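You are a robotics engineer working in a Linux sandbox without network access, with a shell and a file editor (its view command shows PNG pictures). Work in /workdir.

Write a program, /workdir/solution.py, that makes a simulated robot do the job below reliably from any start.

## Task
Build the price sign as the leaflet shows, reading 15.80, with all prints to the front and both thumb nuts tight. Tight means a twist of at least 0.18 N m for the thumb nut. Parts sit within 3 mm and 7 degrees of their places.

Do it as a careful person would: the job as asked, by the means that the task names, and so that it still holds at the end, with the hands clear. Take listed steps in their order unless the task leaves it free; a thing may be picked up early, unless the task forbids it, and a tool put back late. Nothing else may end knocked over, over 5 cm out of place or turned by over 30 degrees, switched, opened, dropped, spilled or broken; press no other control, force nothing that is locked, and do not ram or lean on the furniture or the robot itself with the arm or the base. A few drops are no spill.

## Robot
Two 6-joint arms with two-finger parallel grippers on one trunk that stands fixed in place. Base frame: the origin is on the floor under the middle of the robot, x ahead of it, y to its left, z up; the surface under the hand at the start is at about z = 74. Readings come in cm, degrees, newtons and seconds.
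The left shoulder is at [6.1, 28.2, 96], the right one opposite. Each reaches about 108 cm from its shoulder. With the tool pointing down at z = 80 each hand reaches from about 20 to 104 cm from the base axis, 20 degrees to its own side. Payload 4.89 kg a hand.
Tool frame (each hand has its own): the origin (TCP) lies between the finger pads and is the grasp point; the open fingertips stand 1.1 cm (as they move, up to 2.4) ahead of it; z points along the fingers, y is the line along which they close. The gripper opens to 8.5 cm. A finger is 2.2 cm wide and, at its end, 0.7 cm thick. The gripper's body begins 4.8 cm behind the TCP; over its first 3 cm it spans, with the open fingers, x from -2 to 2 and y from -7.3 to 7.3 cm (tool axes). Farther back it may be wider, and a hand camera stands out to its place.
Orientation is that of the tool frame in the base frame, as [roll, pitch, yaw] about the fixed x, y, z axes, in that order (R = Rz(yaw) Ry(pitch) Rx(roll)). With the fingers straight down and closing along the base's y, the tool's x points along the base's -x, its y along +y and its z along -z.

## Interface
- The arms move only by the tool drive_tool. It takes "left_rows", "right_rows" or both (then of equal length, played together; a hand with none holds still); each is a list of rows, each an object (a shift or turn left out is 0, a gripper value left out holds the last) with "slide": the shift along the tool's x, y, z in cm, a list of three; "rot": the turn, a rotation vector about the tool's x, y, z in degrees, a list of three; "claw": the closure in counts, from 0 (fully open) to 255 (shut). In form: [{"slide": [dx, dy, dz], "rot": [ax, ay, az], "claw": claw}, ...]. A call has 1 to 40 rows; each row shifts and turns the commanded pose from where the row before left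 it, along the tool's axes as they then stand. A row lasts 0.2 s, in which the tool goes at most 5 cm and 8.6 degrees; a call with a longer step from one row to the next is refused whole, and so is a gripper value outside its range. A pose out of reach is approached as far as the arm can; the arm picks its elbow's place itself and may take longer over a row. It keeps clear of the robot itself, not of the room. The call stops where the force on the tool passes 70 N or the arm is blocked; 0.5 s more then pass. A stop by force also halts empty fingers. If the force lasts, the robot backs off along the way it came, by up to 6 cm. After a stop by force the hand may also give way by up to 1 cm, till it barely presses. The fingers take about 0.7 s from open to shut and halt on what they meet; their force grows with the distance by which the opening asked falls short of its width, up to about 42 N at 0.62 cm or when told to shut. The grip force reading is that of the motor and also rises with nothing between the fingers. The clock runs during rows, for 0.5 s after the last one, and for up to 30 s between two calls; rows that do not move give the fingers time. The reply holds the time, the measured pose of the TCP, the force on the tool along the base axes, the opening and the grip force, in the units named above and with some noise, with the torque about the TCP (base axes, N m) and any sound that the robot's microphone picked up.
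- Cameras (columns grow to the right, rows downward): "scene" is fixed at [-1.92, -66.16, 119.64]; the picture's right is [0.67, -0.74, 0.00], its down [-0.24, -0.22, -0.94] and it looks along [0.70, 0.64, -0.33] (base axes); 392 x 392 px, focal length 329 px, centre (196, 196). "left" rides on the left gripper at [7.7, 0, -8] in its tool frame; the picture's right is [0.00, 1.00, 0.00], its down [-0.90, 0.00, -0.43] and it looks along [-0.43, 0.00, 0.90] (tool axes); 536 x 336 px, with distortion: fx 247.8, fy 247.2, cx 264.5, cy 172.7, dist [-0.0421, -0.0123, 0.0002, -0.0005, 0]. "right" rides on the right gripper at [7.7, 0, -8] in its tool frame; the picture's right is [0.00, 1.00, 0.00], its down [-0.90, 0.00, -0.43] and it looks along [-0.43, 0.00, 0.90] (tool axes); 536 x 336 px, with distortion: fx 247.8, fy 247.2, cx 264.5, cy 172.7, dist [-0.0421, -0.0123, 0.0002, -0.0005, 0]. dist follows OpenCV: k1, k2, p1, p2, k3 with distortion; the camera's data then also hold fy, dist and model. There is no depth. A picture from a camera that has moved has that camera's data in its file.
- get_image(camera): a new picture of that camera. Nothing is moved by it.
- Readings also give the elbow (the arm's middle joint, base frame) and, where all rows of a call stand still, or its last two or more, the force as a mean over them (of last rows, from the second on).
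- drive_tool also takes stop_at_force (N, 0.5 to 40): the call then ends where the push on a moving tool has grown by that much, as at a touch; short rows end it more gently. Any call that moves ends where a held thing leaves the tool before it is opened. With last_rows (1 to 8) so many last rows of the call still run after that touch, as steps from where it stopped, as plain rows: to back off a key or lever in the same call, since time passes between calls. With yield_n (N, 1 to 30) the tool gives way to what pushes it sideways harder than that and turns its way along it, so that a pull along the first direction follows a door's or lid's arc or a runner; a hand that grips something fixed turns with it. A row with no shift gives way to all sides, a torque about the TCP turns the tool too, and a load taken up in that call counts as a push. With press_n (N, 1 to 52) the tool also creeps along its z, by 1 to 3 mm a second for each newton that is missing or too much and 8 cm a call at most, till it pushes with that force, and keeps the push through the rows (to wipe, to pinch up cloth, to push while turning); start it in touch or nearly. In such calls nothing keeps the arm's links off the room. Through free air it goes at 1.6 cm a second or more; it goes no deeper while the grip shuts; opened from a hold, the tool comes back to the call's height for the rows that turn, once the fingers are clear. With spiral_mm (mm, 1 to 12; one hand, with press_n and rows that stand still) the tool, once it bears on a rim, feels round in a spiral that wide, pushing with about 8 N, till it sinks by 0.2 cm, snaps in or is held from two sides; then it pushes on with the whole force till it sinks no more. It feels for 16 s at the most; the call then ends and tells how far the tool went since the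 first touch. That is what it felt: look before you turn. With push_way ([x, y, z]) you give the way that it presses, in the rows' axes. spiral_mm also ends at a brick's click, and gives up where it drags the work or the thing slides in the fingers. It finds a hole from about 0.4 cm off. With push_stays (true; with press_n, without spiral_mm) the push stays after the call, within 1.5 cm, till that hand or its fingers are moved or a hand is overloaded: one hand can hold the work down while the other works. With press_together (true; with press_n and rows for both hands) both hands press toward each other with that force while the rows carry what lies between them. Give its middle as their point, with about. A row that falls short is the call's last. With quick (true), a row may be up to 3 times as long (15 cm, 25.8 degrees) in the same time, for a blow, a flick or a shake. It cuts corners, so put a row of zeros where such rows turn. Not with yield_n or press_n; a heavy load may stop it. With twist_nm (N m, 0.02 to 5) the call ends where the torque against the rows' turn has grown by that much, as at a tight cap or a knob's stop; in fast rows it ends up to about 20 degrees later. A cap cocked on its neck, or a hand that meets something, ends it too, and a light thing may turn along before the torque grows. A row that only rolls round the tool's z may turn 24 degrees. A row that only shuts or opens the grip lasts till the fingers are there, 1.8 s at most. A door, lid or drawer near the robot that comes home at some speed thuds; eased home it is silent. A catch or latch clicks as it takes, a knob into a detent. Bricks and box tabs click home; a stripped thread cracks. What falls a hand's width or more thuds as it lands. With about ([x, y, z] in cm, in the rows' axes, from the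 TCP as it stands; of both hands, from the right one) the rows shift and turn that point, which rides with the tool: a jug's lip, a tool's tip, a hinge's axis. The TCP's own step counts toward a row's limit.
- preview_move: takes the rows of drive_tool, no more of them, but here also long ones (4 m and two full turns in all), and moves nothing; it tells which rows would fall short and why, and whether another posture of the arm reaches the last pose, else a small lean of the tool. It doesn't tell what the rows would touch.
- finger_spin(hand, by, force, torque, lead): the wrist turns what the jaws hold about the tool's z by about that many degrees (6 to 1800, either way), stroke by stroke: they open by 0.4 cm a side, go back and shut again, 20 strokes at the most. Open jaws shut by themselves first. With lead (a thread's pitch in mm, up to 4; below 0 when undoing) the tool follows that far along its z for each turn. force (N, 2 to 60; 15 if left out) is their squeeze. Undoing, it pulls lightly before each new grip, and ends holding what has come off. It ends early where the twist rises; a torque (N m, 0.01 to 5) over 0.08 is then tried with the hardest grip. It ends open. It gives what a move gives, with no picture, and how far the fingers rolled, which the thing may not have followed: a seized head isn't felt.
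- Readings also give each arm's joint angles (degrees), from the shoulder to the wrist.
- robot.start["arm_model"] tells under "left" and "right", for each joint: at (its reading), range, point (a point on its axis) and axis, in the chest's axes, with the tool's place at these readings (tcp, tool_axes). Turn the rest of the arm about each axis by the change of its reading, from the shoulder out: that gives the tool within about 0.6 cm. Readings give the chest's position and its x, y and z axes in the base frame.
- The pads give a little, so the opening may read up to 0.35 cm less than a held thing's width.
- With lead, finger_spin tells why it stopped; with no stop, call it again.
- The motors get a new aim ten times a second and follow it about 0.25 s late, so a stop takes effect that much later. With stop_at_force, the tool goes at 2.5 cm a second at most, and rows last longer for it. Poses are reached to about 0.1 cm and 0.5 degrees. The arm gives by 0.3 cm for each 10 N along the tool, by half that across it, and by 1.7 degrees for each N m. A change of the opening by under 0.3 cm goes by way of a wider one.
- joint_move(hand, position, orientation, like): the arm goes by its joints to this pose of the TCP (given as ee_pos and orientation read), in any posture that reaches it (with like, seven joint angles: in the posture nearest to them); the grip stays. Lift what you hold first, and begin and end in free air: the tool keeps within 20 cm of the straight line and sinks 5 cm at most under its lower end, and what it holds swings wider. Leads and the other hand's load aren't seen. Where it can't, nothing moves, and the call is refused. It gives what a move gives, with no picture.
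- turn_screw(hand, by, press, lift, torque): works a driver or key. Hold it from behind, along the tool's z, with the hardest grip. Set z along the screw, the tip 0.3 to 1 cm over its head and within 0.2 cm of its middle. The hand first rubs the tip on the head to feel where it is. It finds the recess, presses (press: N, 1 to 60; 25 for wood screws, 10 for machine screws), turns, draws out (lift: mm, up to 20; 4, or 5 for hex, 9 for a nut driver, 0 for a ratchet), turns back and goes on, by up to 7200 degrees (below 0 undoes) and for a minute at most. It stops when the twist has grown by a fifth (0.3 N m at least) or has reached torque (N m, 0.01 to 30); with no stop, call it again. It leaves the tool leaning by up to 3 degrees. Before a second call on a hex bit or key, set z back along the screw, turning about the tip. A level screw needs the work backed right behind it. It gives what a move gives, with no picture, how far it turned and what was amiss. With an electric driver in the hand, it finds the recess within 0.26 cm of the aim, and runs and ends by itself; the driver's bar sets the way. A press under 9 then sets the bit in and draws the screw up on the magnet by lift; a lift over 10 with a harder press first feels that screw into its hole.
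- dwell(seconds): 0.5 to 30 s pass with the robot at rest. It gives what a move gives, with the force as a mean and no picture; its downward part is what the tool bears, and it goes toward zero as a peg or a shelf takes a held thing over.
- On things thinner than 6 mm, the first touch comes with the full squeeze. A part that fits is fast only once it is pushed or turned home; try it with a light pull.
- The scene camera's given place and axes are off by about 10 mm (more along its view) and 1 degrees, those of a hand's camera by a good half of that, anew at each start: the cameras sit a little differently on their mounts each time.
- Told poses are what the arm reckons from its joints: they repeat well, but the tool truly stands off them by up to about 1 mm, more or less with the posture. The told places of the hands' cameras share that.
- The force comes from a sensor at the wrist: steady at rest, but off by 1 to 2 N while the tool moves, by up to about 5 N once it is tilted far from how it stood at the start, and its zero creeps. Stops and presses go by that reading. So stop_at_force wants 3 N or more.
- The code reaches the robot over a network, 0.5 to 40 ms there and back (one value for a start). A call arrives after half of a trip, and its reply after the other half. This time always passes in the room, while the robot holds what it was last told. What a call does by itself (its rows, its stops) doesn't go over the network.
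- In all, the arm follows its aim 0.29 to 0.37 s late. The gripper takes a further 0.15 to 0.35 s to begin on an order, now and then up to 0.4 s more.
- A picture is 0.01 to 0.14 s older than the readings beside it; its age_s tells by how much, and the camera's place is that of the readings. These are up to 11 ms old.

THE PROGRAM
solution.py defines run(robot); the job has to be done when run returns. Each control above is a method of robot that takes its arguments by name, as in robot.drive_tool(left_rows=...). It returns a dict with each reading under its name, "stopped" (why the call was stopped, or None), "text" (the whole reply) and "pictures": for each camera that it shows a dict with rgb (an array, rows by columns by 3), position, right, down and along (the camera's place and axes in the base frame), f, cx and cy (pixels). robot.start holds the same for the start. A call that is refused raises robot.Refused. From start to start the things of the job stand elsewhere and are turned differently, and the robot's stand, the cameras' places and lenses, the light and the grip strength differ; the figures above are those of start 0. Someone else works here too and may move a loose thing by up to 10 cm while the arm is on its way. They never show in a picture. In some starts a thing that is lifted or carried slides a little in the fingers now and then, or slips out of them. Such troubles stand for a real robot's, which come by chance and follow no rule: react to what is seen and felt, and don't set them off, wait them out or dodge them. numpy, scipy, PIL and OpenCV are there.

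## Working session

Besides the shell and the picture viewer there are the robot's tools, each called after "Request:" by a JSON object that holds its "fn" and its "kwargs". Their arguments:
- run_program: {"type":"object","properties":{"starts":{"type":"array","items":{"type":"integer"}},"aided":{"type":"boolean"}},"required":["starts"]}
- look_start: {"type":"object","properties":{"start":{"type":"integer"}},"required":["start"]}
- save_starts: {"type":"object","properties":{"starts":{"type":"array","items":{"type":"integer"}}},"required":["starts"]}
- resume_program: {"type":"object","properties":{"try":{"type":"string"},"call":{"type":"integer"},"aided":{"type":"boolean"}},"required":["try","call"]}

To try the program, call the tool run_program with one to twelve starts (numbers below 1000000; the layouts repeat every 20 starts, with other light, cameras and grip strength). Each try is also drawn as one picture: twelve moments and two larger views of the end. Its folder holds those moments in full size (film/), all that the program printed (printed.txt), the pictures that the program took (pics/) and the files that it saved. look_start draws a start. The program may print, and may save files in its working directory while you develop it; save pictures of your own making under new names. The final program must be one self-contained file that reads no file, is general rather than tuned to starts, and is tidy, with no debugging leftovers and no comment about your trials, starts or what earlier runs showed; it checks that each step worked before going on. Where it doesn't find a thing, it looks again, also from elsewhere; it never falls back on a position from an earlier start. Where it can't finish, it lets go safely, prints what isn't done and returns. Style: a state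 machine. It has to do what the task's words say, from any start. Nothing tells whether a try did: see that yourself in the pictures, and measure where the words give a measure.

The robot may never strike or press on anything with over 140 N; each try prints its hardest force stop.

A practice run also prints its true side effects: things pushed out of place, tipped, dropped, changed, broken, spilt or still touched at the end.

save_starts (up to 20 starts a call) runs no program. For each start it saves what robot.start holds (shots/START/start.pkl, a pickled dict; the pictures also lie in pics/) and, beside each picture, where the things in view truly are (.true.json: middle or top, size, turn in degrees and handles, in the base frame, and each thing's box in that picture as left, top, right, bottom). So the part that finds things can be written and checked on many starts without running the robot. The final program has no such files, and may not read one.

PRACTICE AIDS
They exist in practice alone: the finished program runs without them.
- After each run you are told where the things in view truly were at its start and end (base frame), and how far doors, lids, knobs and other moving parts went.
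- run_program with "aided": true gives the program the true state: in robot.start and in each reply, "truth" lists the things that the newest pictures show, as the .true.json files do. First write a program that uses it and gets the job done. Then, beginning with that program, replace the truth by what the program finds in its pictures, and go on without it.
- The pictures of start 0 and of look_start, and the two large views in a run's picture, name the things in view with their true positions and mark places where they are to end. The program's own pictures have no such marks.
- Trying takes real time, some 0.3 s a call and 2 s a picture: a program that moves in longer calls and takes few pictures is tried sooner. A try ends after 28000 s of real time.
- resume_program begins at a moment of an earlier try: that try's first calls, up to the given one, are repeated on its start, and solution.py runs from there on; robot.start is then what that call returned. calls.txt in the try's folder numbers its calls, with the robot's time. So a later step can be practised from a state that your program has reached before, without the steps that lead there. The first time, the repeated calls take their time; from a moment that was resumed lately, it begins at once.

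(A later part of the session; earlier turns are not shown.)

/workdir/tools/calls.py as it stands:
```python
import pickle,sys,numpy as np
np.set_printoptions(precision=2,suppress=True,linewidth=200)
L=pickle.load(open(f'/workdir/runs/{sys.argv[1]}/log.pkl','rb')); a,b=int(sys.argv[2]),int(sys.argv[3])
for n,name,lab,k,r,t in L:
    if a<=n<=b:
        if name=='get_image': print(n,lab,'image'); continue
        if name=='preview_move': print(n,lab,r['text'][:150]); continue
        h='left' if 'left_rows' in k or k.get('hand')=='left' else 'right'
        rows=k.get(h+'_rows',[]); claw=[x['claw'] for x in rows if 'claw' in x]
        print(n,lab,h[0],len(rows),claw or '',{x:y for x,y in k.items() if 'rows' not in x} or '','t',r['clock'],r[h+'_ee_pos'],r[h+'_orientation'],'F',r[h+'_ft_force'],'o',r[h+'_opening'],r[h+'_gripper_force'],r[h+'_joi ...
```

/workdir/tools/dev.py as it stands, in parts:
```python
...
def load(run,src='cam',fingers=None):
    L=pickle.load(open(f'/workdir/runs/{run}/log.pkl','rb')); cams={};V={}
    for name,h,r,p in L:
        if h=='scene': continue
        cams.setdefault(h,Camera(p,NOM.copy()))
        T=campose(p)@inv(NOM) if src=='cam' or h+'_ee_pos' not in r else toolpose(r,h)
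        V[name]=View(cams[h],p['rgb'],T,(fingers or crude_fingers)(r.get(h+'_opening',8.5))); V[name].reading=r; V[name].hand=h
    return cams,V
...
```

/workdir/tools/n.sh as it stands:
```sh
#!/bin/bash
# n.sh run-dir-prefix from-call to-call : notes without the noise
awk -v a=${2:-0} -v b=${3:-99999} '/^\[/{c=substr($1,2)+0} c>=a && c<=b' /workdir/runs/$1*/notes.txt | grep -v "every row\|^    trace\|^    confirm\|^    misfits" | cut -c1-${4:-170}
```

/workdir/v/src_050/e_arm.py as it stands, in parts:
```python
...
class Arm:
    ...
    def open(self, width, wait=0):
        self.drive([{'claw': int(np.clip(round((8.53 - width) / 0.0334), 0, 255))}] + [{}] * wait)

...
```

Request:
{"fn": "run_program", "kwargs": {"starts": [237,238,239,240,241,242,243,244], "aided": true}}

```text
start 237: the program ran to its end; ended at 1449 s after 771 calls; force stops 0; side effects: none; picture: runs/051_start237/film.png
truly, at the start (base frame, cm): sign base middle [47.5, 4.5, 76.2], turned 177.0 degrees; number one tile middle [51.1, 25.1, 78.3], turned -62.0 degrees; number five tile middle [69.0, 16.8, 78.3], turned -90.0 degrees; decimal point tile middle [54.2, 19.3, 78.3], turned -62.0 degrees; number eight tile middle [68.9, 36.6, 78.3], turned -90.0 degrees; number zero tile middle [48.1, 31.0, 78.3], turned -62.0 degrees; unit tile middle [69.0, 30.0, 78.3], turned -90.0 degrees; grooved post middle [58.6, -33.8, 84.0], turned -80.0 degrees; grooved post middle [59.8, -40.7, 84.0], turned 100.0 degrees; middle bar middle [43.7, -17.6, 74.7], turned 96.0 degrees; name board middle [82.8, -30.4, 78.4], turned -94.0 degrees; top rail middle [77.3, -1.8, 75.3], turned 62.0 degrees; offer star middle [79.1, 30.0, 79.2], turned -105.0 degrees; thumb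 nut middle [61.7, -20.8, 74.8], turned -107.0 degrees; thumb nut middle [65.0, -27.1, 74.8], turned -46.0 degrees; number six tile middle [45.0, 36.8, 78.3], turned -62.0 degrees
truly, at the end (base frame, cm): sign base middle [47.5, 4.5, 76.2], turned 177.0 degrees; number one tile middle [57.3, 4.0, 79.1], turned 177.0 degrees; number five tile middle [53.3, 4.2, 79.1], turned 177.0 degrees; decimal point tile middle [50.1, 4.4, 79.1], turned 177.0 degrees; number eight tile middle [46.9, 4.5, 79.1], turned 177.0 degrees; number zero tile middle [42.8, 4.7, 79.1], turned 177.0 degrees; unit tile middle [38.3, 5.0, 79.1], turned 177.0 degrees; grooved post middle [60.8, 3.9, 84.8], turned 175.0 degrees; grooved post middle [34.2, 5.1, 84.8], turned -5.0 degrees; middle bar middle [47.5, 4.5, 83.5], turned -2.0 degrees; name board middle [47.5, 4.5, 87.8], turned 177.0 degrees; top rail middle [47.6, 4.4, 92.9], turned -3.0 degrees; offer star middle [47.5, 4.4, 97.2], turned -3.0 degrees; thumb nut middle [60.8, 3.9, 93.6], turned -155.0 degrees; thumb nut middle [34.2, 5.1, 93.6], turned -82.0 degrees; number six tile middle [45.1, 36.9, 78.3], turned -63.0 degrees
EVENT 109 carry 5 carried: 5 held err 0.01 0.00 -0.26 yaw -0.4 tilt 2 [85.9, 93.0] open 0.88
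EVENT 118 insert 5 inserted: 5 held err -0.15 0.08 0.10 yaw -0.5 tilt 4 [75.6, 82.8] open 0.92
EVENT 229 carry 0 carried: 0 held err -0.07 0.05 -0.43 yaw -0.2 tilt 0 [85.9, 92.9] open 0.88
HEARD 336 carry post ['heard: thud']
DROP 336 post
TRACED 354 post at [ 47.4 -18.3  83.2] tilt 0 True err [0.02 0.   0.  ] tilt 0
HEARD 546 carry rail ['heard: thud']
DROP 546 rail
TRACED 561 rail at [77.3 -1.7 75.3] tilt 0 True err [-0.01 -0.01  0.03] tilt 0
HEARD 693 carry star ['heard: thud']
DROP 693 star
TRACED 711 star at [64.9 21.  75.6] tilt 102 True err [-0.04 -0.02 -0.08] tilt 102
TRACED 737 star at [ 64.1  -0.1 105.4] tilt 1 True err [ 0.04 -0.11  0.08] tilt 1
EVENT 755 carry star carried: star held err -0.03 -0.03 -0.03 yaw -179.9 tilt 1 [97.9, 106.8] open 0.4
EVENT 769 verify star verify: star  err -0.01 0.09 0.00 yaw 179.6 tilt 0 [92.8, 101.6] open 1.84
The sign is built, and both nuts are tight.
step 14 calls 771 pictures 148 real 992 own 40 clock 1448.7

start 238: the program ran to its end; ended at 962 s after 591 calls; force stops 0; side effects: none; picture: runs/051_start238/film.png
truly, at the start (base frame, cm): sign base middle [55.8, 0.8, 76.2], turned -97.0 degrees; number one tile middle [36.7, 24.8, 78.3], turned -90.0 degrees; number five tile middle [61.9, 30.0, 78.3], turned -96.0 degrees; decimal point tile middle [36.6, 18.2, 78.3], turned -90.0 degrees; number eight tile middle [63.9, 49.7, 78.3], turned -96.0 degrees; number zero tile middle [36.7, 31.4, 78.3], turned -90.0 degrees; unit tile middle [63.3, 43.1, 78.3], turned -96.0 degrees; grooved post middle [41.1, -30.2, 84.0], turned -114.0 degrees; grooved post middle [38.3, -36.6, 84.0], turned 66.0 degrees; middle bar middle [38.2, -8.5, 74.7], turned -89.0 degrees; name board middle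 [70.6, -19.3, 78.4], turned -114.0 degrees; top rail middle [71.3, 8.2, 75.3], turned -115.0 degrees; offer star middle [72.7, 31.4, 79.2], turned -109.0 degrees; thumb nut middle [45.4, -13.2, 74.8], turned 164.0 degrees; thumb nut middle [46.4, -18.8, 74.8], turned 150.0 degrees; number three tile middle [62.6, 36.6, 78.3], turned -96.0 degrees
truly, at the end (base frame, cm): sign base middle [55.8, 0.8, 76.2], turned -97.0 degrees; number one tile middle [57.0, 10.5, 79.1], turned -96.0 degrees; number five tile middle [56.8, 6.5, 79.1], turned -97.0 degrees; decimal point tile middle [56.1, 3.3, 79.1], turned -97.0 degrees; number eight tile middle [55.7, 0.1, 79.1], turned -97.0 degrees; number zero tile middle [55.2, -4.0, 79.1], turned -97.0 degrees; unit tile middle [54.7, -8.4, 79.1], turned -97.0 degrees; grooved post middle [57.4, 13.9, 84.8], turned -97.0 degrees; grooved post middle [53.2, -35.8, 83.2], turned -121.0 degrees; middle bar middle [38.2, -8.5, 74.7], turned -89.0 degrees; name board middle [70.6, -19.3, 78.4], turned -114.0 degrees; top rail middle [71.3, 8.2, 75.3], turned -115.0 degrees; offer star middle [72.7, 31.4, 79.2], turned -109.0 degrees; thumb nut middle [45.4, -13.2, 74.8], turned 164.0 degrees; thumb nut middle [46.4, -18.8, 74.8], turned 150.0 degrees; post holder middle [39.7, -33.4, 75.5], turned -114.0 degrees
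: 79 N', 'stops so far: 1']
withdraw: the left arm has no free way to [ 56.3 -30.4 106. ]
HEARD 574 withdraw post ['hardest press of base, trunk or arm so far: 79 N', 'stops so far: 1']
HEARD 575 withdraw post ['hardest press of base, trunk or arm so far: 79 N', 'stops so far: 1']
withdraw: the left arm has no free way to [ 56.3 -30.4 106. ]
HEARD 576 withdraw post ['hardest press of base, trunk or arm so far: 79 N', 'stops so far: 1']
HEARD 577 withdraw post ['hardest press of base, trunk or arm so far: 79 N', 'stops so far: 1']
withdraw: the left arm has no free way to [ 56.3 -30.4 106. ]
HEARD 578 withdraw post ['hardest press of base, trunk or arm so far: 79 N', 'stops so far: 1']
HEARD 579 withdraw post ['hardest press of base, trunk or arm so far: 79 N', 'stops so far: 1']
withdraw: the left arm has no free way to [ 56.3 -30.4 106. ]
HEARD 580 withdraw post ['hardest press of base, trunk or arm so far: 79 N', 'stops so far: 1']
HEARD 581 withdraw post ['hardest press of base, trunk or arm so far: 79 N', 'stops so far: 1']
withdraw: the left arm has no free way to [ 56.3 -30.4 106. ]
HEARD 582 withdraw post ['hardest press of base, trunk or arm so far: 79 N', 'stops so far: 1']
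HEARD 583 withdraw post ['hardest press of base, trunk or arm so far: 79 N', 'stops so far: 1']
withdraw: the left arm has no free way to [ 56.3 -30.4 106. ]
HEARD 584 withdraw post ['hardest press of base, trunk or arm so far: 79 N', 'stops so far: 1']
HEARD 585 withdraw post ['hardest press of base, trunk or arm so far: 79 N', 'stops so far: 1']
withdraw: the left arm has no free way to [ 56.3 -30.4 106. ]
HEARD 586 withdraw post ['hardest press of base, trunk or arm so far: 79 N', 'stops so far: 1']
HEARD 587 withdraw post ['hardest press of base, trunk or arm so far: 79 N', 'stops so far: 1']
withdraw: the left arm has no free way to [ 56.3 -30.4 106. ]
HEARD 588 withdraw post ['hardest press of base, trunk or arm so far: 79 N', 'stops so far: 1']
HEARD 589 withdraw post ['hardest press of base, trunk or arm so far: 79 N', 'stops so far: 1']
withdraw: the left arm has no free way to [ 56.3 -30.4 106. ]
HEARD 590 give_up post ['hardest press of base, trunk or arm so far: 79 N', 'stops so far: 1']
HEARD 591 give_up post ['hardest press of base, trunk or arm so far: 79 N', 'stops so far: 1']
give_up: the left arm has no free way to [ 56.3 -30.4 106. ]
Not done; still to be fitted: post, bar, board, rail, nut, nut, star
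step 7 calls 591 pictures 128 real 564 own 57 clock 961.8

start 239: the program ran to its end; ended at 1153 s after 581 calls; force stops 0; side effects: none; picture: runs/051_start239/film.png
truly, at the start (base frame, cm): sign base middle [60.3, 0.9, 76.2], turned -87.0 degrees; number one tile middle [49.9, 30.3, 78.3], turned -114.0 degrees; number five tile middle [65.7, 22.5, 78.3], turned -85.0 degrees; decimal point tile middle [47.3, 24.3, 78.3], turned -114.0 degrees; number eight tile middle [63.8, 42.2, 78.3], turned -85.0 degrees; number zero tile middle [52.6, 36.4, 78.3], turned -114.0 degrees; unit tile middle [64.5, 35.6, 78.3], turned -85.0 degrees; grooved post middle [55.2, -38.0, 84.0], turned -116.0 degrees; grooved post middle [52.1, -44.2, 84.0], turned 64.0 degrees; middle bar middle [37.5, -8.4, 74.7], turned -17.0 degrees; name board middle [73.7, -33.9, 78.4], turned -97.0 degrees; top rail middle [72.0, -0.7, 75.3], turned -95.0 degrees; offer star middle [73.3, 31.6, 79.2], turned -105.0 degrees; thumb nut middle [35.3, -22.6, 74.8], turned 26.0 degrees; thumb nut middle [41.8, -20.2, 74.8], turned -69.0 degrees; number six tile middle [55.2, 42.4, 78.3], turned -114.0 degrees
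truly, at the end (base frame, cm): sign base middle [60.3, 0.9, 76.2], turned -87.0 degrees; number one tile middle [59.8, 10.8, 79.1], turned -87.0 degrees; number five tile middle [60.0, 6.7, 79.1], turned -88.0 degrees; decimal point tile middle [60.1, 3.5, 79.1], turned -87.0 degrees; number eight tile middle [60.3, 0.3, 79.1], turned -87.0 degrees; number zero tile middle [60.5, -3.8, 79.1], turned -87.0 degrees; unit tile middle [60.8, -8.3, 79.1], turned -87.0 degrees; grooved post middle [59.6, 14.2, 84.8], turned -89.0 degrees; grooved post middle [61.0, -12.3, 84.8], turned 91.0 degrees; middle bar middle [60.3, 1.0, 83.5], turned 93.0 degrees; name board middle [60.3, 1.0, 87.8], turned -87.0 degrees; top rail middle [60.4, 1.0, 92.9], turned -87.0 degrees; offer star middle [60.4, 1.0, 97.2], turned -87.0 degrees; thumb nut middle [61.0, -12.3, 93.6], turned 83.0 degrees; thumb nut middle [59.6, 14.2, 93.6], turned -19.0 degrees; number six tile middle [55.2, 42.4, 78.3], turned -114.0 degrees
The sign is built, and both nuts are tight.
step 14 calls 581 pictures 118 real 839 own 29 clock 1153.5

start 240: the program ran to its end; ended at 1427 s after 756 calls; force stops 0; side effects: none; picture: runs/051_start240/film.png
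truly, at the start (base frame, cm): sign base middle [70.8, -1.8, 76.2], turned -88.0 degrees; number one tile middle [55.7, 26.4, 78.3], turned -75.0 degrees; number five tile middle [73.9, 18.9, 78.3], turned -91.0 degrees; decimal point tile middle [57.5, 20.0, 78.3], turned -75.0 degrees; number eight tile middle [74.4, 38.6, 78.3], turned -91.0 degrees; number zero tile middle [54.0, 32.8, 78.3], turned -75.0 degrees; unit tile middle [74.3, 32.0, 78.3], turned -91.0 degrees; grooved post middle [65.4, -35.3, 84.0], turned -103.0 degrees; grooved post middle [63.9, -42.2, 84.0], turned 77.0 degrees; middle bar middle [54.1, -4.4, 74.7], turned 111.0 degrees; name board middle [84.3, -31.1, 78.4], turned -87.0 degrees; top rail middle [80.1, 5.6, 75.3], turned -88.0 degrees; offer star middle [86.4, 24.2, 79.2], turned -97.0 degrees; thumb nut middle [54.8, -20.9, 74.8], turned -142.0 degrees; thumb nut middle [76.8, -21.3, 74.8], turned -175.0 degrees; number six tile middle [52.2, 39.1, 78.3], turned -75.0 degrees
truly, at the end (base frame, cm): sign base middle [70.8, -1.8, 76.2], turned -88.0 degrees; number one tile middle [70.4, 8.1, 79.1], turned -88.0 degrees; number five tile middle [70.5, 4.0, 79.1], turned -88.0 degrees; decimal point tile middle [70.6, 0.9, 79.1], turned -87.0 degrees; number eight tile middle [70.8, -2.4, 79.1], turned -88.0 degrees; number zero tile middle [70.9, -6.5, 79.1], turned -88.0 degrees; unit tile middle [71.1, -10.9, 79.1], turned -87.0 degrees; grooved post middle [70.2, 11.5, 84.8], turned -90.0 degrees; grooved post middle [71.3, -15.0, 84.8], turned 90.0 degrees; middle bar middle [70.7, -1.8, 83.5], turned 92.0 degrees; name board middle [70.8, -1.8, 87.8], turned -88.0 degrees; top rail middle [70.8, -1.9, 92.9],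 turned -87.0 degrees; offer star middle [70.8, -1.8, 97.2], turned -87.0 degrees; thumb nut middle [71.3, -15.0, 93.6], turned -13.0 degrees; thumb nut middle [70.2, 11.5, 93.6], turned 103.0 degrees; number six tile middle [52.2, 39.1, 78.3], turned -75.0 degrees
HEARD 133 carry . ['heard: thud']
DROP 133 .
TRACED 151 . at [63.7 12.6 75.3] tilt 73 True err [-0.04 -0.    0.07] tilt 73
TRACED 188 . at [44.  17.9 77.5] tilt 0 True err [ 0.03 -0.01  0.02] tilt 0
DROP 527 rail
TRACED 545 rail at [80.3  5.6 75.3] tilt 0 True err [0.01 0.03 0.03] tilt 0
TRACED 573 rail at [44.   3.1 75.3] tilt 0 True err [0.04 0.04 0.03] tilt 0
HEARD 669 carry nut ['heard: thud']
DROP 669 nut
TRACED 687 nut at [56.1 -6.  74.8] tilt 0 True err [0.05 0.03 0.  ] tilt 0
The sign is built, and both nuts are tight.
step 14 calls 756 pictures 153 real 967 own 42 clock 1427.3

start 241: the program ran to its end; ended at 1905 s after 1072 calls; force stops 0; side effects: none; picture: runs/051_start241/film.png
truly, at the start (base frame, cm): sign base middle [64.1, -3.5, 76.2], turned -92.0 degrees; number one tile middle [45.8, 21.0, 78.3], turned -106.0 degrees; number five tile middle [64.2, 25.4, 78.3], turned -106.0 degrees; decimal point tile middle [44.0, 14.6, 78.3], turned -106.0 degrees; number eight tile middle [69.5, 44.5, 78.3], turned -106.0 degrees; number zero tile middle [47.6, 27.3, 78.3], turned -106.0 degrees; unit tile middle [67.8, 38.1, 78.3], turned -106.0 degrees; grooved post middle [54.9, -35.1, 84.0], turned -79.0 degrees; grooved post middle [56.3, -42.0, 84.0], turned 101.0 degrees; middle bar middle [49.5, -3.8, 74.7], turned 104.0 degrees; name board middle [69.7, -34.5, 78.4], turned -99.0 degrees; top rail middle [77.2, 6.2, 75.3], turned 111.0 degrees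; offer star middle [80.4, 32.4, 79.2], turned -60.0 degrees; thumb nut middle [50.8, -21.9, 74.8], turned -37.0 degrees; thumb nut middle [60.8, -26.9, 74.8], turned -116.0 degrees; number six tile middle [49.4, 33.7, 78.3], turned -106.0 degrees
truly, at the end (base frame, cm): sign base middle [64.1, -3.5, 76.2], turned -92.0 degrees; number one tile middle [64.8, 6.3, 79.1], turned -92.0 degrees; number five tile middle [64.3, 2.2, 79.1], turned -92.0 degrees; decimal point tile middle [64.2, -1.0, 79.1], turned -92.0 degrees; number eight tile middle [64.1, -4.2, 79.1], turned -92.0 degrees; number zero tile middle [63.9, -8.2, 79.1], turned -93.0 degrees; unit tile middle [63.7, -12.8, 79.1], turned -92.0 degrees; grooved post middle [64.7, 9.7, 84.8], turned -94.0 degrees; grooved post middle [63.6, -16.8, 84.8], turned 86.0 degrees; middle bar middle [64.2, -3.5, 83.5], turned 88.0 degrees; name board middle [64.1, -3.5, 87.8], turned -92.0 degrees; top rail middle [64.2, -3.5, 92.9], turned 88.0 degrees; offer star middle [64.2, -3.4, 97.2], turned -92.0 degrees; thumb nut middle [64.7, 9.7, 93.6], turned 5.0 degrees; thumb nut middle [63.6, -16.7, 93.6], turned -55.0 degrees; number six tile middle [49.4, 33.7, 78.3], turned -106.0 degrees
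calibrate: the close pictures of the base do not agree
HEARD 156 carry 5 ['heard: thud']
DROP 156 5
TRACED 174 5 at [65.1 22.5 77.7] tilt 90 True err [-0.04 -0.07 -0.02] tilt 90
TRACED 218 5 at [ 41.  -33.   77.5] tilt 0 True err [0.01 0.01 0.02] tilt 0
DROP 268 .
TRACED 286 . at [50.7 11.5 74.4] tilt 90 True err [-0.06  0.02 -0.  ] tilt 90
rescue: the left arm was stopped: stopped in row 4 (left hand): the force on the tool changed by as much as was asked; the commanded pose now lies on the row's line, as far along as the tool got
TRACED 312 . at [50.7 11.5 74.4] tilt 90 True err [-0.09  0.01 -0.  ] tilt 90
rescue: the left arm was stopped: stopped in row 3 (left hand): the force on the tool changed by as much as was asked; the commanded pose now lies on the row's line, as far along as the tool got
TRACED 338 . at [50.7 11.5 74.4] tilt 90 True err [-0.09 -0.   -0.  ] tilt 90
EVENT 348 rescue . lifted: 1  err 0.04 0.28 0.00 yaw 0.2 tilt 7 [75.6, 82.6] open 1.6
TRACED 378 . at [ 40.9 -15.   77.5] tilt 0 True err [-0.01  0.01  0.  ] tilt 0
HEARD 506 carry unit ['heard: thud']
DROP 506 unit
TRACED 524 unit at [68.2 36.8 78. ] tilt 90 True err [ 0.03 -0.02  0.05] tilt 90
TRACED 555 unit at [ 41.  -33.   76.1] tilt 90 True err [ 0.   -0.08  0.02] tilt 90
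TRACED 588 unit at [ 41.  -36.   77.5] tilt 0 True err [-0.01  0.02  0.  ] tilt 0
HEARD 633 carry post ['heard: thud']
DROP 633 post
TRACED 651 post at [62.3  2.3 84.9] tilt 0 True err [-0.03  0.01 -0.06] tilt 0
HEARD 871 carry rail ['heard: thud']
DROP 871 rail
TRACED 889 rail at [77.1  6.6 75.3] tilt 0 True err [-0.06  0.03  0.03] tilt 0
carry: the base is not where it was
The sign is built, and both nuts are tight.
step 14 calls 1072 pictures 216 real 1273 own 69 clock 1905.1

start 242: the program ran to its end; ended at 2063 s after 1376 calls; force stops 0; side effects: none; picture: runs/051_start242/film.png
truly, at the start (base frame, cm): sign base middle [59.4, -0.4, 76.2], turned -97.0 degrees; number one tile middle [57.3, 32.7, 78.3], turned -90.0 degrees; number five tile middle [64.9, 22.3, 78.3], turned -90.0 degrees; decimal point tile middle [57.2, 26.1, 78.3], turned -90.0 degrees; number eight tile middle [64.8, 42.1, 78.3], turned -90.0 degrees; number zero tile middle [57.3, 39.3, 78.3], turned -90.0 degrees; unit tile middle [64.9, 35.5, 78.3], turned -90.0 degrees; grooved post middle [57.4, -31.6, 84.0], turned -98.0 degrees; grooved post middle [56.5, -38.5, 84.0], turned 82.0 degrees; middle bar middle [47.1, -15.3, 74.7], turned -101.0 degrees; name board middle [80.7, -29.1, 78.4], turned -100.0 degrees; top rail middle [71.1, 0.4, 75.3], turned -94.0 degrees; offer star middle [83.0, 18.0, 79.2], turned -95.0 degrees; thumb nut middle [61.6, -22.4, 74.8], turned 124.0 degrees; thumb nut middle [78.9, -12.1, 74.8], turned 10.0 degrees; number six tile middle [57.3, 45.9, 78.3], turned -90.0 degrees
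truly, at the end (base frame, cm): sign base middle [59.4, -0.4, 76.2], turned -97.0 degrees; number one tile middle [60.6, 9.4, 79.1], turned -97.0 degrees; number five tile middle [60.1, 5.3, 79.1], turned -97.0 degrees; decimal point tile middle [59.7, 2.1, 79.1], turned -97.0 degrees; number eight tile middle [59.3, -1.0, 79.1], turned -96.0 degrees; number zero tile middle [58.8, -5.1, 79.1], turned -97.0 degrees; unit tile middle [58.3, -9.6, 79.1], turned -97.0 degrees; grooved post middle [61.0, 12.8, 84.8], turned -97.0 degrees; grooved post middle [57.8, -13.6, 84.8], turned 83.0 degrees; middle bar middle [59.4, -0.4, 83.5], turned -97.0 degrees; name board middle [60.7, -3.0, 79.2], turned -96.0 degrees; top rail middle [71.1, 0.4, 75.3], turned -94.0 degrees; offer star middle [83.0, 18.0, 79.2], turned -95.0 degrees; thumb nut middle [61.6, -22.4, 74.8], turned 124.0 degrees; thumb nut middle [78.9, -12.1, 74.8], turned 10.0 degrees; number six tile middle [57.4, 45.9, 78.3], turned -90.0 degrees
HEARD 81 carry 1 ['heard: thud']
DROP 81 1
TRACED 99 1 at [58.4 17.5 76.5] tilt 73 True err [-0.07  0.04  0.1 ] tilt 73
TRACED 131 1 at [44.1 15.2 77.5] tilt 0 True err [-0.06  0.02  0.  ] tilt 0
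HEARD 205 carry . ['heard: thud']
DROP 205 .
TRACED 223 . at [60.   2.1 79. ] tilt 7 True err [-0.04 -0.04  0.11] tilt 7
TRACED 250 . at [41.1  9.  77.5] tilt 0 True err [-0.06  0.03  0.  ] tilt 0
EVENT 305 insert 8 inserted: 8 held err -0.02 -0.02 -0.24 yaw 0.6 tilt 1 [75.6, 82.6] open 0.89
HEARD 356 carry unit ['heard: thud']
DROP 356 unit
TRACED 374 unit at [64.  28.3 77.9] tilt 89 True err [-0.01 -0.06  0.21] tilt 90
TRACED 407 unit at [40.9 12.  76.1] tilt 90 True err [-0.05 -0.01  0.02] tilt 90
TRACED 437 unit at [40.9  9.  77.5] tilt 0 True err [-0.05  0.03  0.  ] tilt 0
HEARD 620 carry board ['heard: thud']
DROP 620 board
examine: the board was not found
examine: the board was not found
examine: the board was not found
examine: the board was not found
examine: the board was not found
examine: the board was not found
examine: the board was not found
examine: the board was not found
examine: the board was not found
examine: the board was not found
TRACED 1252 board at [ 61.8 -64.5  75.8] tilt 81 False err [-1.14 61.49  3.42] tilt 10
rescue: the right arm was stopped: stopped in row 6 (right hand): the force on the tool changed by as much as was asked; the commanded pose now lies on the row's line, as far along as the tool got
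TRACED 1310 board at [ 61.7 -64.4  75.2] tilt 89 False err [-1.03 61.41  4.02] tilt 10
rescue: the right arm was stopped: stopped in row 4 (right hand): the force on the tool changed by as much as was asked; the commanded pose now lies on the row's line, as far along as the tool got
TRACED 1366 board at [ 61.4 -64.5  75.9] tilt 92 False err [-0.71 61.54  3.32] tilt 10
rescue: the right arm was stopped: stopped in row 12 (right hand): the force on the tool changed by as much as was asked; the commanded pose now lies on the row's line, as far along as the tool got
Not done; still to be fitted: board, rail, nut, nut, star
step 9 calls 1376 pictures 335 real 1344 own 265 clock 2063.0

start 243: the program ran to its end; ended at 1560 s after 807 calls; force stops 0; side effects: none; picture: runs/051_start243/film.png
truly, at the start (base frame, cm): sign base middle [59.7, 0.3, 76.2], turned -91.0 degrees; number one tile middle [45.1, 28.6, 78.3], turned -91.0 degrees; number five tile middle [63.3, 24.3, 78.3], turned -85.0 degrees; decimal point tile middle [45.0, 22.0, 78.3], turned -91.0 degrees; number eight tile middle [61.7, 44.0, 78.3], turned -85.0 degrees; number zero tile middle [45.3, 35.2, 78.3], turned -91.0 degrees; unit tile middle [62.3, 37.5, 78.3], turned -85.0 degrees; grooved post middle [51.5, -34.4, 84.0], turned -102.0 degrees; grooved post middle [50.1, -41.3, 84.0], turned 78.0 degrees; middle bar middle [42.0, -15.7, 74.7], turned 43.0 degrees; name board middle [76.2, -34.2, 78.4], turned -101.0 degrees; top rail middle [76.4, 2.2, 75.3], turned 70.0 degrees; offer star middle [86.8, 24.9, 79.2], turned -105.0 degrees; thumb nut middle [58.8, -24.6, 74.8], turned -100.0 degrees; thumb nut middle [65.0, -22.8, 74.8], turned -45.0 degrees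; number three tile middle [62.8, 30.9, 78.3], turned -85.0 degrees
truly, at the end (base frame, cm): sign base middle [59.7, 0.3, 76.2], turned -91.0 degrees; number one tile middle [59.9, 10.2, 79.1], turned -91.0 degrees; number five tile middle [59.8, 6.1, 79.1], turned -91.0 degrees; decimal point tile middle [59.8, 2.9, 79.1], turned -91.0 degrees; number eight tile middle [59.7, -0.3, 79.1], turned -91.0 degrees; number zero tile middle [59.6, -4.4, 79.1], turned -91.0 degrees; unit tile middle [59.5, -8.9, 79.1], turned -91.0 degrees; grooved post middle [60.0, 13.6, 84.8], turned -93.0 degrees; grooved post middle [59.4, -13.0, 84.8], turned 87.0 degrees; middle bar middle [59.7, 0.4, 83.5], turned 89.0 degrees; name board middle [59.7, 0.3, 87.8], turned -91.0 degrees; top rail middle [59.6, 0.3, 92.9], turned 89.0 degrees; offer star middle [59.6, 0.3, 97.2], turned -91.0 degrees; thumb nut middle [59.4, -13.0, 93.6], turned 165.0 degrees; thumb nut middle [60.0, 13.6, 93.6], turned 12.0 degrees; number six tile middle [45.5, 41.8, 78.3], turned -91.0 degrees
HEARD 551 carry nut ['heard: thud']
DROP 551 nut
TRACED 569 nut at [ 54.5 -22.5  74.8] tilt 180 True err [ 0.03  0.02 -0.  ] tilt 180
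TRACED 600 nut at [ 40.9 -18.   75.2] tilt 89 True err [ 0.06 -0.04  0.02] tilt 90
TRACED 632 nut at [ 41.  -18.   74.8] tilt 0 True err [-0.   -0.01  0.  ] tilt 0
EVENT 668 verify nut verify: nut  err -0.01 -0.40 0.00 yaw 0.0 tilt 0 [92.8, 94.4] open 3.92
HEARD 686 carry star ['heard: thud']
DROP 686 star
TRACED 704 star at [93.3 25.9 75.3] tilt 104 True err [ 0.02 -0.   -0.07] tilt 104
offer: the left arm has no free way to the other hand
TRACED 746 star at [41.1  2.9 74.2] tilt 90 True err [ 0.01 -0.04  0.01] tilt 90
TRACED 770 star at [ 64.1 -10.  105.3] tilt 1 True err [ 0.05 -0.07  0.04] tilt 0
The sign is built, and both nuts are tight.
step 14 calls 807 pictures 152 real 1105 own 73 clock 1560.3

start 244: the program ran to its end; ended at 1879 s after 972 calls; force stops 0; side effects: none; picture: runs/051_start244/film.png
truly, at the start (base frame, cm): sign base middle [46.3, -9.8, 76.2], turned 110.0 degrees; number one tile middle [65.4, 31.9, 78.3], turned -71.0 degrees; number five tile middle [80.2, 23.6, 78.3], turned -75.0 degrees; decimal point tile middle [67.5, 25.6, 78.3], turned -71.0 degrees; number eight tile middle [75.2, 42.8, 78.3], turned -75.0 degrees; number zero tile middle [63.3, 38.2, 78.3], turned -71.0 degrees; unit tile middle [77.0, 36.4, 78.3], turned -75.0 degrees; grooved post middle [70.6, -34.3, 84.0], turned -117.0 degrees; grooved post middle [67.4, -40.5, 84.0], turned 63.0 degrees; middle bar middle [61.7, 12.3, 74.7], turned 167.0 degrees; name board middle [90.1, -29.9, 78.4], turned -83.0 degrees; top rail middle [79.2, 2.5, 75.3], turned -167.0 degrees; offer star middle [88.4, 26.9, 79.2], turned -76.0 degrees; thumb nut middle [69.9, -7.8, 74.8], turned -25.0 degrees; thumb nut middle [71.3, -14.4, 74.8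], turned -53.0 degrees; number six tile middle [61.1, 44.4, 78.3], turned -71.0 degrees
truly, at the end (base frame, cm): sign base middle [46.3, -9.8, 76.2], turned 110.0 degrees; number one tile middle [49.8, -19.1, 79.1], turned 110.0 degrees; number five tile middle [48.4, -15.2, 79.1], turned 109.0 degrees; decimal point tile middle [47.3, -12.2, 79.1], turned 110.0 degrees; number eight tile middle [46.2, -9.3, 79.1], turned 110.0 degrees; number zero tile middle [44.8, -5.4, 79.1], turned 110.0 degrees; unit tile middle [43.2, -1.2, 79.1], turned 110.0 degrees; grooved post middle [50.9, -22.3, 84.8], turned 108.0 degrees; grooved post middle [41.8, 2.7, 84.8], turned -72.0 degrees; middle bar middle [46.4, -9.9, 83.5], turned 110.0 degrees; name board middle [46.4, -9.9, 87.8], turned 110.0 degrees; top rail middle [46.3, -10.0, 92.9], turned 110.0 degrees; offer star middle [46.3, -9.9, 97.2], turned 110.0 degrees; thumb nut middle [41.8, 2.7, 93.6], turned 45.0 degrees; thumb nut middle [50.9, -22.3, 93.6], turned 31.0 degrees
HEARD 81 carry 1 ['heard: thud']
DROP 81 1
TRACED 105 1 at [58.6  9.8 77.5] tilt 0 True err [-0.03  0.02  0.02] tilt 0
DROP 187 .
TRACED 205 . at [68.5 21.7 76. ] tilt 64 False err [0.   0.01 0.03] tilt 117
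TRACED 235 . at [50.  29.9 77.5] tilt 180 True err [-0.06  0.07  0.04] tilt 180
TRACED 267 . at [49.9 30.  74.4] tilt 90 False err [-0.04  0.05 -0.  ] tilt 91
TRACED 304 . at [50.  30.  77.5] tilt 180 True err [0.   0.08 0.04] tilt 180
TRACED 336 . at [50.  36.  74.4] tilt 90 False err [-0.05  0.09 -0.  ] tilt 91
TRACED 367 . at [49.8 35.8 77.5] tilt 0 True err [-0.03  0.07  0.02] tilt 0
DROP 501 post
TRACED 519 post at [ 64.9 -30.6  83.2] tilt 0 True err [ 0.05 -0.06 -0.  ] tilt 0
HEARD 599 carry bar ['heard: thud']
DROP 599 bar
TRACED 617 bar at [61.5 12.  74.6] tilt 0 True err [0.04 0.09 0.06] tilt 0
HEARD 813 carry nut ['heard: thud']
DROP 813 nut
TRACED 828 nut at [89.5  3.  74.8] tilt 180 True err [-0.02 -0.08 -0.  ] tilt 180
TRACED 858 nut at [76.2  7.6 74.8] tilt 0 True err [-0.02 -0.05  0.  ] tilt 0
The sign is built, and both nuts are tight.
step 14 calls 972 pictures 192 real 1194 own 75 clock 1879.3
```

```bash
cd /workdir; grep -v "^HEARD 5[6-9]" runs/051_start238/printed.txt | cut -c1-220 | head -30; tools/n.sh 051_start238 480 570 200 | head -70
```

```text
DROP 136 .
TRACED 174 . at [54.3  6.5 78.3] tilt 45 True err [-0.34 -0.01  0.18] tilt 40
EVENT 184 rescue . lifted: 5  err -0.05 0.26 0.00 yaw -0.4 tilt 7 [75.6, 82.6] open 1.61
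TRACED 205 . at [47.1 34.3 74.4] tilt 90 False err [-0.01  0.07 -0.  ] tilt 91
HEARD 219 set_down . ['the left forearm leant on something, up to 80 N', 'hardest press of base, trunk or arm so far: 79 N', 'stops so far: 1']
HEARD 221 set_down . ['hardest press of base, trunk or arm so far: 79 N', 'stops so far: 1']
HEARD 222 set_down . ['hardest press of base, trunk or arm so far: 79 N', 'stops so far: 1']
HEARD 223 set_down . ['hardest press of base, trunk or arm so far: 79 N', 'stops so far: 1']
HEARD 224 set_down . ['hardest press of base, trunk or arm so far: 79 N', 'stops so far: 1']
HEARD 226 set_down . ['hardest press of base, trunk or arm so far: 79 N', 'stops so far: 1']
HEARD 227 examine . ['hardest press of base, trunk or arm so far: 79 N', 'stops so far: 1']
HEARD 229 examine . ['hardest press of base, trunk or arm so far: 79 N', 'stops so far: 1']
HEARD 232 examine . ['hardest press of base, trunk or arm so far: 79 N', 'stops so far: 1']
HEARD 235 examine . ['hardest press of base, trunk or arm so far: 79 N', 'stops so far: 1']
TRACED 236 . at [47.1 38.6 74.4] tilt 90 False err [ 0.    0.04 -0.  ] tilt 91
HEARD 237 rescue . ['hardest press of base, trunk or arm so far: 79 N', 'stops so far: 1']
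HEARD 239 rescue . ['hardest press of base, trunk or arm so far: 79 N', 'stops so far: 1']
HEARD 240 rescue . ['hardest press of base, trunk or arm so far: 79 N', 'stops so far: 1']
HEARD 241 rescue . ['hardest press of base, trunk or arm so far: 79 N', 'stops so far: 1']
HEARD 242 rescue . ['hardest press of base, trunk or arm so far: 79 N', 'stops so far: 1']
HEARD 243 rescue . ['hardest press of base, trunk or arm so far: 79 N', 'stops so far: 1']
HEARD 246 set_down . ['hardest press of base, trunk or arm so far: 79 N', 'stops so far: 1']
HEARD 247 set_down . ['hardest press of base, trunk or arm so far: 79 N', 'stops so far: 1']
HEARD 248 set_down . ['hardest press of base, trunk or arm so far: 79 N', 'stops so far: 1']
HEARD 250 set_down . ['hardest press of base, trunk or arm so far: 79 N', 'stops so far: 1']
HEARD 251 set_down . ['hardest press of base, trunk or arm so far: 79 N', 'stops so far: 1']
HEARD 252 set_down . ['hardest press of base, trunk or arm so far: 79 N', 'stops so far: 1']
HEARD 253 set_down . ['hardest press of base, trunk or arm so far: 79 N', 'stops so far: 1']
HEARD 255 set_down . ['hardest press of base, trunk or arm so far: 79 N', 'stops so far: 1']
HEARD 256 examine . ['hardest press of base, trunk or arm so far: 79 N', 'stops so far: 1']
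[482] 779s approach post
    HEARD 483 ['hardest press of base, trunk or arm so far: 79 N', 'stops so far: 1']
    HEARD 485 ['hardest press of base, trunk or arm so far: 79 N', 'stops so far: 1']
    above ('right', 180, 0, 0) 2.7 0.77 0.74 err -0.01 -0.10 -0.03 yaw -0.2 tilt 0
    own 0.66 [-0.01 -0.   -0.    0.01 -0.02 -0.05]
    groove [ 1.27 -0.07 -0.01 -0.1 ]
[486] 784s grasp post
    HEARD 487 ['hardest press of base, trunk or arm so far: 79 N', 'stops so far: 1']
    HEARD 488 ['hardest press of base, trunk or arm so far: 79 N', 'stops so far: 1']
    HEARD 489 ['hardest press of base, trunk or arm so far: 79 N', 'stops so far: 1']
    HEARD 490 ['hardest press of base, trunk or arm so far: 79 N', 'stops so far: 1']
    HEARD 491 ['hardest press of base, trunk or arm so far: 79 N', 'stops so far: 1']
    gripped 2.0 42.7 [-0.5  1.3  0. ]
    HEARD 492 ['hardest press of base, trunk or arm so far: 79 N', 'stops so far: 1']
[493] 795s carry post
    HEARD 495 ['hardest press of base, trunk or arm so far: 79 N', 'stops so far: 1']
    base 1.0 err 0.02 -0.07 0.00 yaw -0.4 tilt 0
[496] 800s insert post
    HEARD 497 ['hardest press of base, trunk or arm so far: 79 N', 'stops so far: 1']
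    HEARD 498 ['hardest press of base, trunk or arm so far: 79 N', 'stops so far: 1']
    HEARD 499 ['hardest press of base, trunk or arm so far: 79 N', 'stops so far: 1']
    HEARD 500 ['hardest press of base, trunk or arm so far: 79 N', 'stops so far: 1']
    HEARD 501 ['hardest press of base, trunk or arm so far: 79 N', 'stops so far: 1']
    stopped stopped in row 13 (r [-0.4  0.4  1.1] [ 0.03  0.02 -0.  ] [ 0.04  0.04  0.02 -0.   -0.2   0.07]
    HEARD 503 ['hardest press of base, trunk or arm so far: 79 N', 'stops so far: 1']
    HEARD 504 ['hardest press of base, trunk or arm so far: 79 N', 'stops so far: 1']
    HEARD 505 ['hardest press of base, trunk or arm so far: 79 N', 'stops so far: 1']
[505] 824s verify post
    HEARD 508 ['hardest press of base, trunk or arm so far: 79 N', 'stops so far: 1']
    groove [ 1.18  0.   -0.15 -0.03]
    verify 0.67 [-0.01  0.06  0.01  0.24  0.05  0.08] [] err 0.12 0.02 0.00 yaw -0.4 tilt 0
[509] 828s choose 
[509] 828s find post
    HEARD 511 ['hardest press of base, trunk or arm so far: 79 N', 'stops so far: 1']
    found right 0.83 err 0.02 -0.05 0.00 yaw -0.4 tilt 0
[512] 832s approach post
    HEARD 513 ['hardest press of base, trunk or arm so far: 79 N', 'stops so far: 1']
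    HEARD 515 ['hardest press of base, trunk or arm so far: 79 N', 'stops so far: 1']
    above ('right', 0, 0, 180) 5.62 0.83 0.8 err -0.01 0.05 -0.04 yaw -0.2 tilt 0
    own 0.84 [-0.   -0.    0.   -0.02  0.01 -0.05]
    groove [ 1.48  0.01 -0.05  0.02]
[516] 837s grasp post
    HEARD 517 ['hardest press of base, trunk or arm so far: 79 N', 'stops so far: 1']
    HEARD 518 ['hardest press of base, trunk or arm so far: 79 N', 'stops so far: 1']
    HEARD 519 ['hardest press of base, trunk or arm so far: 79 N', 'stops so far: 1']
    HEARD 520 ['hardest press of base, trunk or arm so far: 79 N', 'stops so far: 1']
    HEARD 521 ['hardest press of base, trunk or arm so far: 79 N', 'stops so far: 1']
    gripped 2.0 42.3 [-0.9  0.2  0.8]
    HEARD 522 ['hardest press of base, trunk or arm so far: 79 N', 'stops so far: 1']
[523] 848s carry post
    HEARD 525 ['heard: thud', 'hardest press of base, trunk or arm so far: 79 N', 'stops so far: 1']
    DROP post
[525] 850s recover post
    HEARD 526 ['hardest press of base, trunk or arm so far: 79 N', 'stops so far: 1']
    HEARD 527 ['hardest press of base, trunk or arm so far: 79 N', 'stops so far: 1']
    HEARD 529 ['hardest press of base, trunk or arm so far: 79 N', 'stops so far: 1']
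    HEARD 532 ['hardest press of base, trunk or arm so far: 79 N', 'stops so far: 1']
    leads [ 38.38 -18.29  76.42   0.65] [ 38.38 -18.29  76.46   0.65] [ 55.37 -48.55  74.73   0.29] [ 48.25 -58.8   77.69   0.28] [ 54.25 -47.46  75.91   0.26] [ 46.94 -39.9   86.18  -0.02]
[533] 860s examine post
    HEARD 534 ['hardest press of base, trunk or arm so far: 79 N', 'stops so far: 1']
    HEARD 536 ['hardest press of base, trunk or arm so far: 79 N', 'stops so far: 1']
    HEARD 539 ['hardest press of base, trunk or arm so far: 79 N', 'stops so far: 1']
    HEARD 542 ['hardest press of base, trunk or arm so far: 79 N', 'stops so far: 1']
    merit 3 0.78
    TRACED 543 post at [ 38.4 -18.2  76.6] tilt 80 True err [-0.02 -0.09  0.02] tilt 80
[543] 874s take_up post
[543] 874s rescue post
    HEARD 545 ['hardest press of base, trunk or arm so far: 79 N', 'stops so far: 1']
    HEARD 546 ['hardest press of base, trunk or arm so far: 79 N', 'stops so far: 1']
    HEARD 548 ['hardest press of base, trunk or arm so far: 79 N', 'stops so far: 1']
```

```bash
cd /workdir; sed -i 's/grep -v "every row/grep -v "HEARD [0-9]* ..hardest\\|every row/' tools/n.sh; tools/n.sh 051_start238 205 227 200; tools/n.sh 051_start238 543 569 200 | head -30; python tools/calls.py 051_start238 216 220 | cut -c1-330; python tools/calls.py 051_start238 562 570 | cut -c1-300
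```

```text
[205] 303s take_up .
[205] 303s rescue .
    pinch left 1.56 0.39 lean 30.0 60.0 rest 0.0 0.0
    pinched 1.61 42.9 [ 1.6  1.1 -0.1] [0.02 0.07 0.02 0.07 0.2  0.12]
[214] 327s set_down .
    HEARD 219 ['the left forearm leant on something, up to 80 N', 'hardest press of base, trunk or arm so far: 79 N', 'stops so far: 1']
    set stopped in row 9 (le [-0.7 -1.7  1.4] [-0.28 -0.2   2.28  0.2  -0.4   0.31]
[226] 353s examine .
    merit 3 0.95
    orient [0. 0. 0. 0.]
    TRACED 236 . at [47.1 38.6 74.4] tilt 90 False err [ 0.    0.04 -0.  ] tilt 91
[543] 874s take_up post
[543] 874s rescue post
    pinch left 2.0 0.5 lean 30.24 50.15 rest 0.0 0.0
    pinched 2.0 42.9 [-0.1 -1.7 -0.7] [-0.02 -0.02  0.    0.06 -0.17  0.2 ]
[555] 900s set_down post
    set stopped in row 21 (l [ 1.  -0.1 -0.6] [-0.07 -0.04 -0.02  0.15  0.26  0.21]
    SETBACK set_down the left arm has no free way to [ 56.3 -30.4 104. ]
[565] 924s withdraw post
    SETBACK withdraw the left arm has no free way to [ 56.3 -30.4 104. ]
[567] 930s withdraw post
    SETBACK withdraw the left arm has no free way to [ 56.3 -30.4 106. ]
[569] 935s withdraw post
    SETBACK withdraw the left arm has no free way to [ 56.3 -30.4 106. ]
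216 set_down . l 17   t 331.2 [48.89, 34.0, 82.14] [179.2, -60.3, 60.9] F [-1.8, -2.3, 1.2] o 1.61 42.7  
217 set_down . l 7  {'stop_at_force': 8} t 333.3 [48.83, 34.03, 79.14] [179.2, -60.3, 60.9] F [-1.4, -1.5, 2.2] o 1.61 43.0  
218 set_down . l 1   t 334.2 [48.84, 34.03, 79.14] [-179.8, -60.1, 60.1] F [-1.1, -2.0, 1.9] o 1.61 42.7  
219 set_down . l 21  {'stop_at_force': 5.0} t 337.3 [48.5, 33.99, 79.92] [179.2, -60.2, 61.0] F [-0.7, -1.7, 1.4] o 1.61 42.8  stopped in row 9 (left hand): the arm was blocked (forearm on something out
220 set_down . image
562 set_down post l 5 [185]  t 915.9 [53.97, -34.43, 78.26] [-179.9, -49.8, -119.9] F [0.7, 0.6, -1.1] o 2.31 0.0  
563 set_down post l 1 [169]  t 917.2 [53.97, -34.43, 78.26] [-179.9, -49.8, -119.9] F [0.8, 0.6, -1.1] o 2.91 0.0  
564 set_down post l 6  {'stop_at_force': 30} t 920.3 [56.26, -30.41, 82.12] [-179.8, -49.8, -120.0] F [1.1, -0.7, -2.3] o 2.91 0.1  
565 set_down post l 6  {'stop_at_force': 30} t 924.1 [56.21, -30.49, 90.1] [-179.8, -49.8, -119.9] F [1.4, 0.6, -1.6] o 2.91 0.0  
566 withdraw post l 1 [150]  t 925.8 [56.21, -30.49, 90.11] [-179.9, -49.8, -119.9] F [1.3, 0.5, -2.1] o 3.51 0.1  
567 withdraw post l 6  {'stop_at_force': 30} t 929.7 [56.18, -30.56, 98.09] [-179.9, -49.8, -119.9] F [1.2, 0.4, -2.8] o 3.51 0.0  
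568 withdraw post l 1 [132]  t 931.4 [56.19, -30.57, 98.1] [-179.9, -49.8, -119.9] F [1.4, 0.1, -2.4] o 4.11 0.1  
569 withdraw post l 6  {'stop_at_force': 30} t 935.3 [56.22, -30.55, 106.05] [-179.8, -49.8, -119.9] F [1.2, 0.0, -2.3] o 4.11 0.0  
570 withdraw post l 1 [114]  t 936.9 [56.22, -30.6, 106.06] [-179.9, -49.8, -119.9] F [1.2, 0.4, -1.6] o 4.73 0.0  
```

```bash
cd /workdir; cat tools/calls.py; cat tools/dev.py | head -40; python - <<'EOF'
import pickle
log = pickle.load(open('/workdir/runs/051_start238/log.pkl','rb'))
print(type(log), len(log))
e = log[218]
print(type(e))
for k in (217,218,219):
    e = log[k]
    print({a: (b if a not in ('pictures',) else '...') for a,b in (e.items() if isinstance(e, dict) else enumerate(e))} if False else str(e)[:100])
EOF
```

```text
import pickle,sys,numpy as np
np.set_printoptions(precision=2,suppress=True,linewidth=200)
L=pickle.load(open(f'/workdir/runs/{sys.argv[1]}/log.pkl','rb')); a,b=int(sys.argv[2]),int(sys.argv[3])
for n,name,lab,k,r,t in L:
    if a<=n<=b:
        if name=='get_image': print(n,lab,'image'); continue
        if name=='preview_move': print(n,lab,r['text'][:150]); continue
        h='left' if 'left_rows' in k or k.get('hand')=='left' else 'right'
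        rows=k.get(h+'_rows',[]); claw=[x['claw'] for x in rows if 'claw' in x]
        print(n,lab,h[0],len(rows),claw or '',{x:y for x,y in k.items() if 'rows' not in x} or '','t',r['clock'],r[h+'_ee_pos'],r[h+'_orientation'],'F',r[h+'_ft_force'],'o',r[h+'_opening'],r[h+'_gripper_force'],r[h+'_joint angles'] if len(sys.argv)>4 else '',(r['stopped'] or '')[:75])
import pickle,sys,glob,os,time
import numpy as np,cv2
np.set_printoptions(precision=3,suppress=True,linewidth=200)
open('/tmp/all.py','w').write(''.join(open(f).read() for f in sorted(glob.glob('/workdir/src/[a-w]_*.py')))); exec(compile(open('/tmp/all.py').read(),'/tmp/all.py','exec'))
_a=np.radians(25.45)
NOM=frame((7.7,0,-8),np.array([[0,1,0],[-np.cos(_a),0,-np.sin(_a)],[-np.sin(_a),0,np.cos(_a)]]).T)
def campose(p):
    return frame(p['position'],Rotation.from_matrix(np.column_stack([p['right'],p['down'],p['along']])).as_matrix())
def toolpose(r,h): return frame(r[h+'_ee_pos'],Rotation.from_euler('xyz',r[h+'_orientation'],degrees=True).as_matrix())
def crude_fingers(o):
    return [box('unknown',(-1.6,1.8),(s*(o/2-0.4),s*(o/2+1.9)),(-4,2.9-1.2*(o/8.5)**2)) for s in(-1,1)]+[box('unknown',(-2.2,2.2),(s*(o/2-0.4),s*7.6),(-8,-0.6-1.2*(o/8.5)**2)) for s in(-1,1)]
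def load(run,src='cam',fingers=None):
    L=pickle.load(open(f'/workdir/runs/{run}/log.pkl','rb')); cams={};V={}
    for name,h,r,p in L:
        if h=='scene': continue
        cams.setdefault(h,Camera(p,NOM.copy()))
        T=campose(p)@inv(NOM) if src=='cam' or h+'_ee_pos' not in r else toolpose(r,h)
        V[name]=View(cams[h],p['rgb'],T,(fingers or crude_fingers)(r.get(h+'_opening',8.5))); V[name].reading=r; V[name].hand=h
    return cams,V
def draw(view,edges,s=3,crop=None,gamma=0.8):
    im=cv2.resize((255*(view.rgb[...,::-1]/255)**gamma).astype(np.uint8),None,fx=s,fy=s,interpolation=cv2.INTER_CUBIC)
    for e in edges:
        if e.view is not view or not len(e.points): continue
        at,_=e.project(); m=e.misses()
        for p,mm,st in zip(at,m,e.strength):
            c=(0,255,0) if abs(mm)<0.4 and st>.15 else (255,255,0) if abs(mm)<0.8 and st>.15 else (255,0,255) if st>.15 else (255,0,0)
            cv2.circle(im,tuple(np.round(((p+0.5)*s-0.5)*8).astype(int)),8,c,-1,cv2.LINE_AA,3)
    if crop is not None: x0,y0,x1,y1=crop; im=im[y0*s:y1*s,x0*s:x1*s]
    return im
def rectify(view,T,xs,ys,res=40):
    x=np.arange(xs[0],xs[1],1/res);y=np.arange(ys[1],ys[0],-1/res)
    P=np.stack([*np.meshgrid(x,y),np.zeros((len(y),len(x)))],-1)
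    return view.sample(view.pixels(apply(T,P)))
def tile_imgs(ims,cols):
    h=max(i.shape[0] for i in ims); w=max(i.shape[1] for i in ims); rows=(len(ims)+cols-1)//cols
    M=np.zeros((rows*h,cols*w,3),np.uint8)
    for k,i in enumerate(ims):
        r,c=divmod(k,cols); M[r*h:r*h+i.shape[0],c*w:c*w+i.shape[1]]=i
    return M
def geofit(edges,make,p0,free,sig=None):
<class 'list'> 591
<class 'tuple'>
(218, 'drive_tool', 'set_down .', {'left_rows': [{'slide': [0.01, 0.02, 0.01], 'rot': [0.01, -0.21, 
(219, 'drive_tool', 'set_down .', {'left_rows': [{'slide': [-0.09, 0.0, 0.05], 'rot': [0.0, 0.0, 0.0
(220, 'get_image', 'set_down .', {'camera': 'left'}, {'stopped': None, 'text': 'taken', 'taken': '',
```

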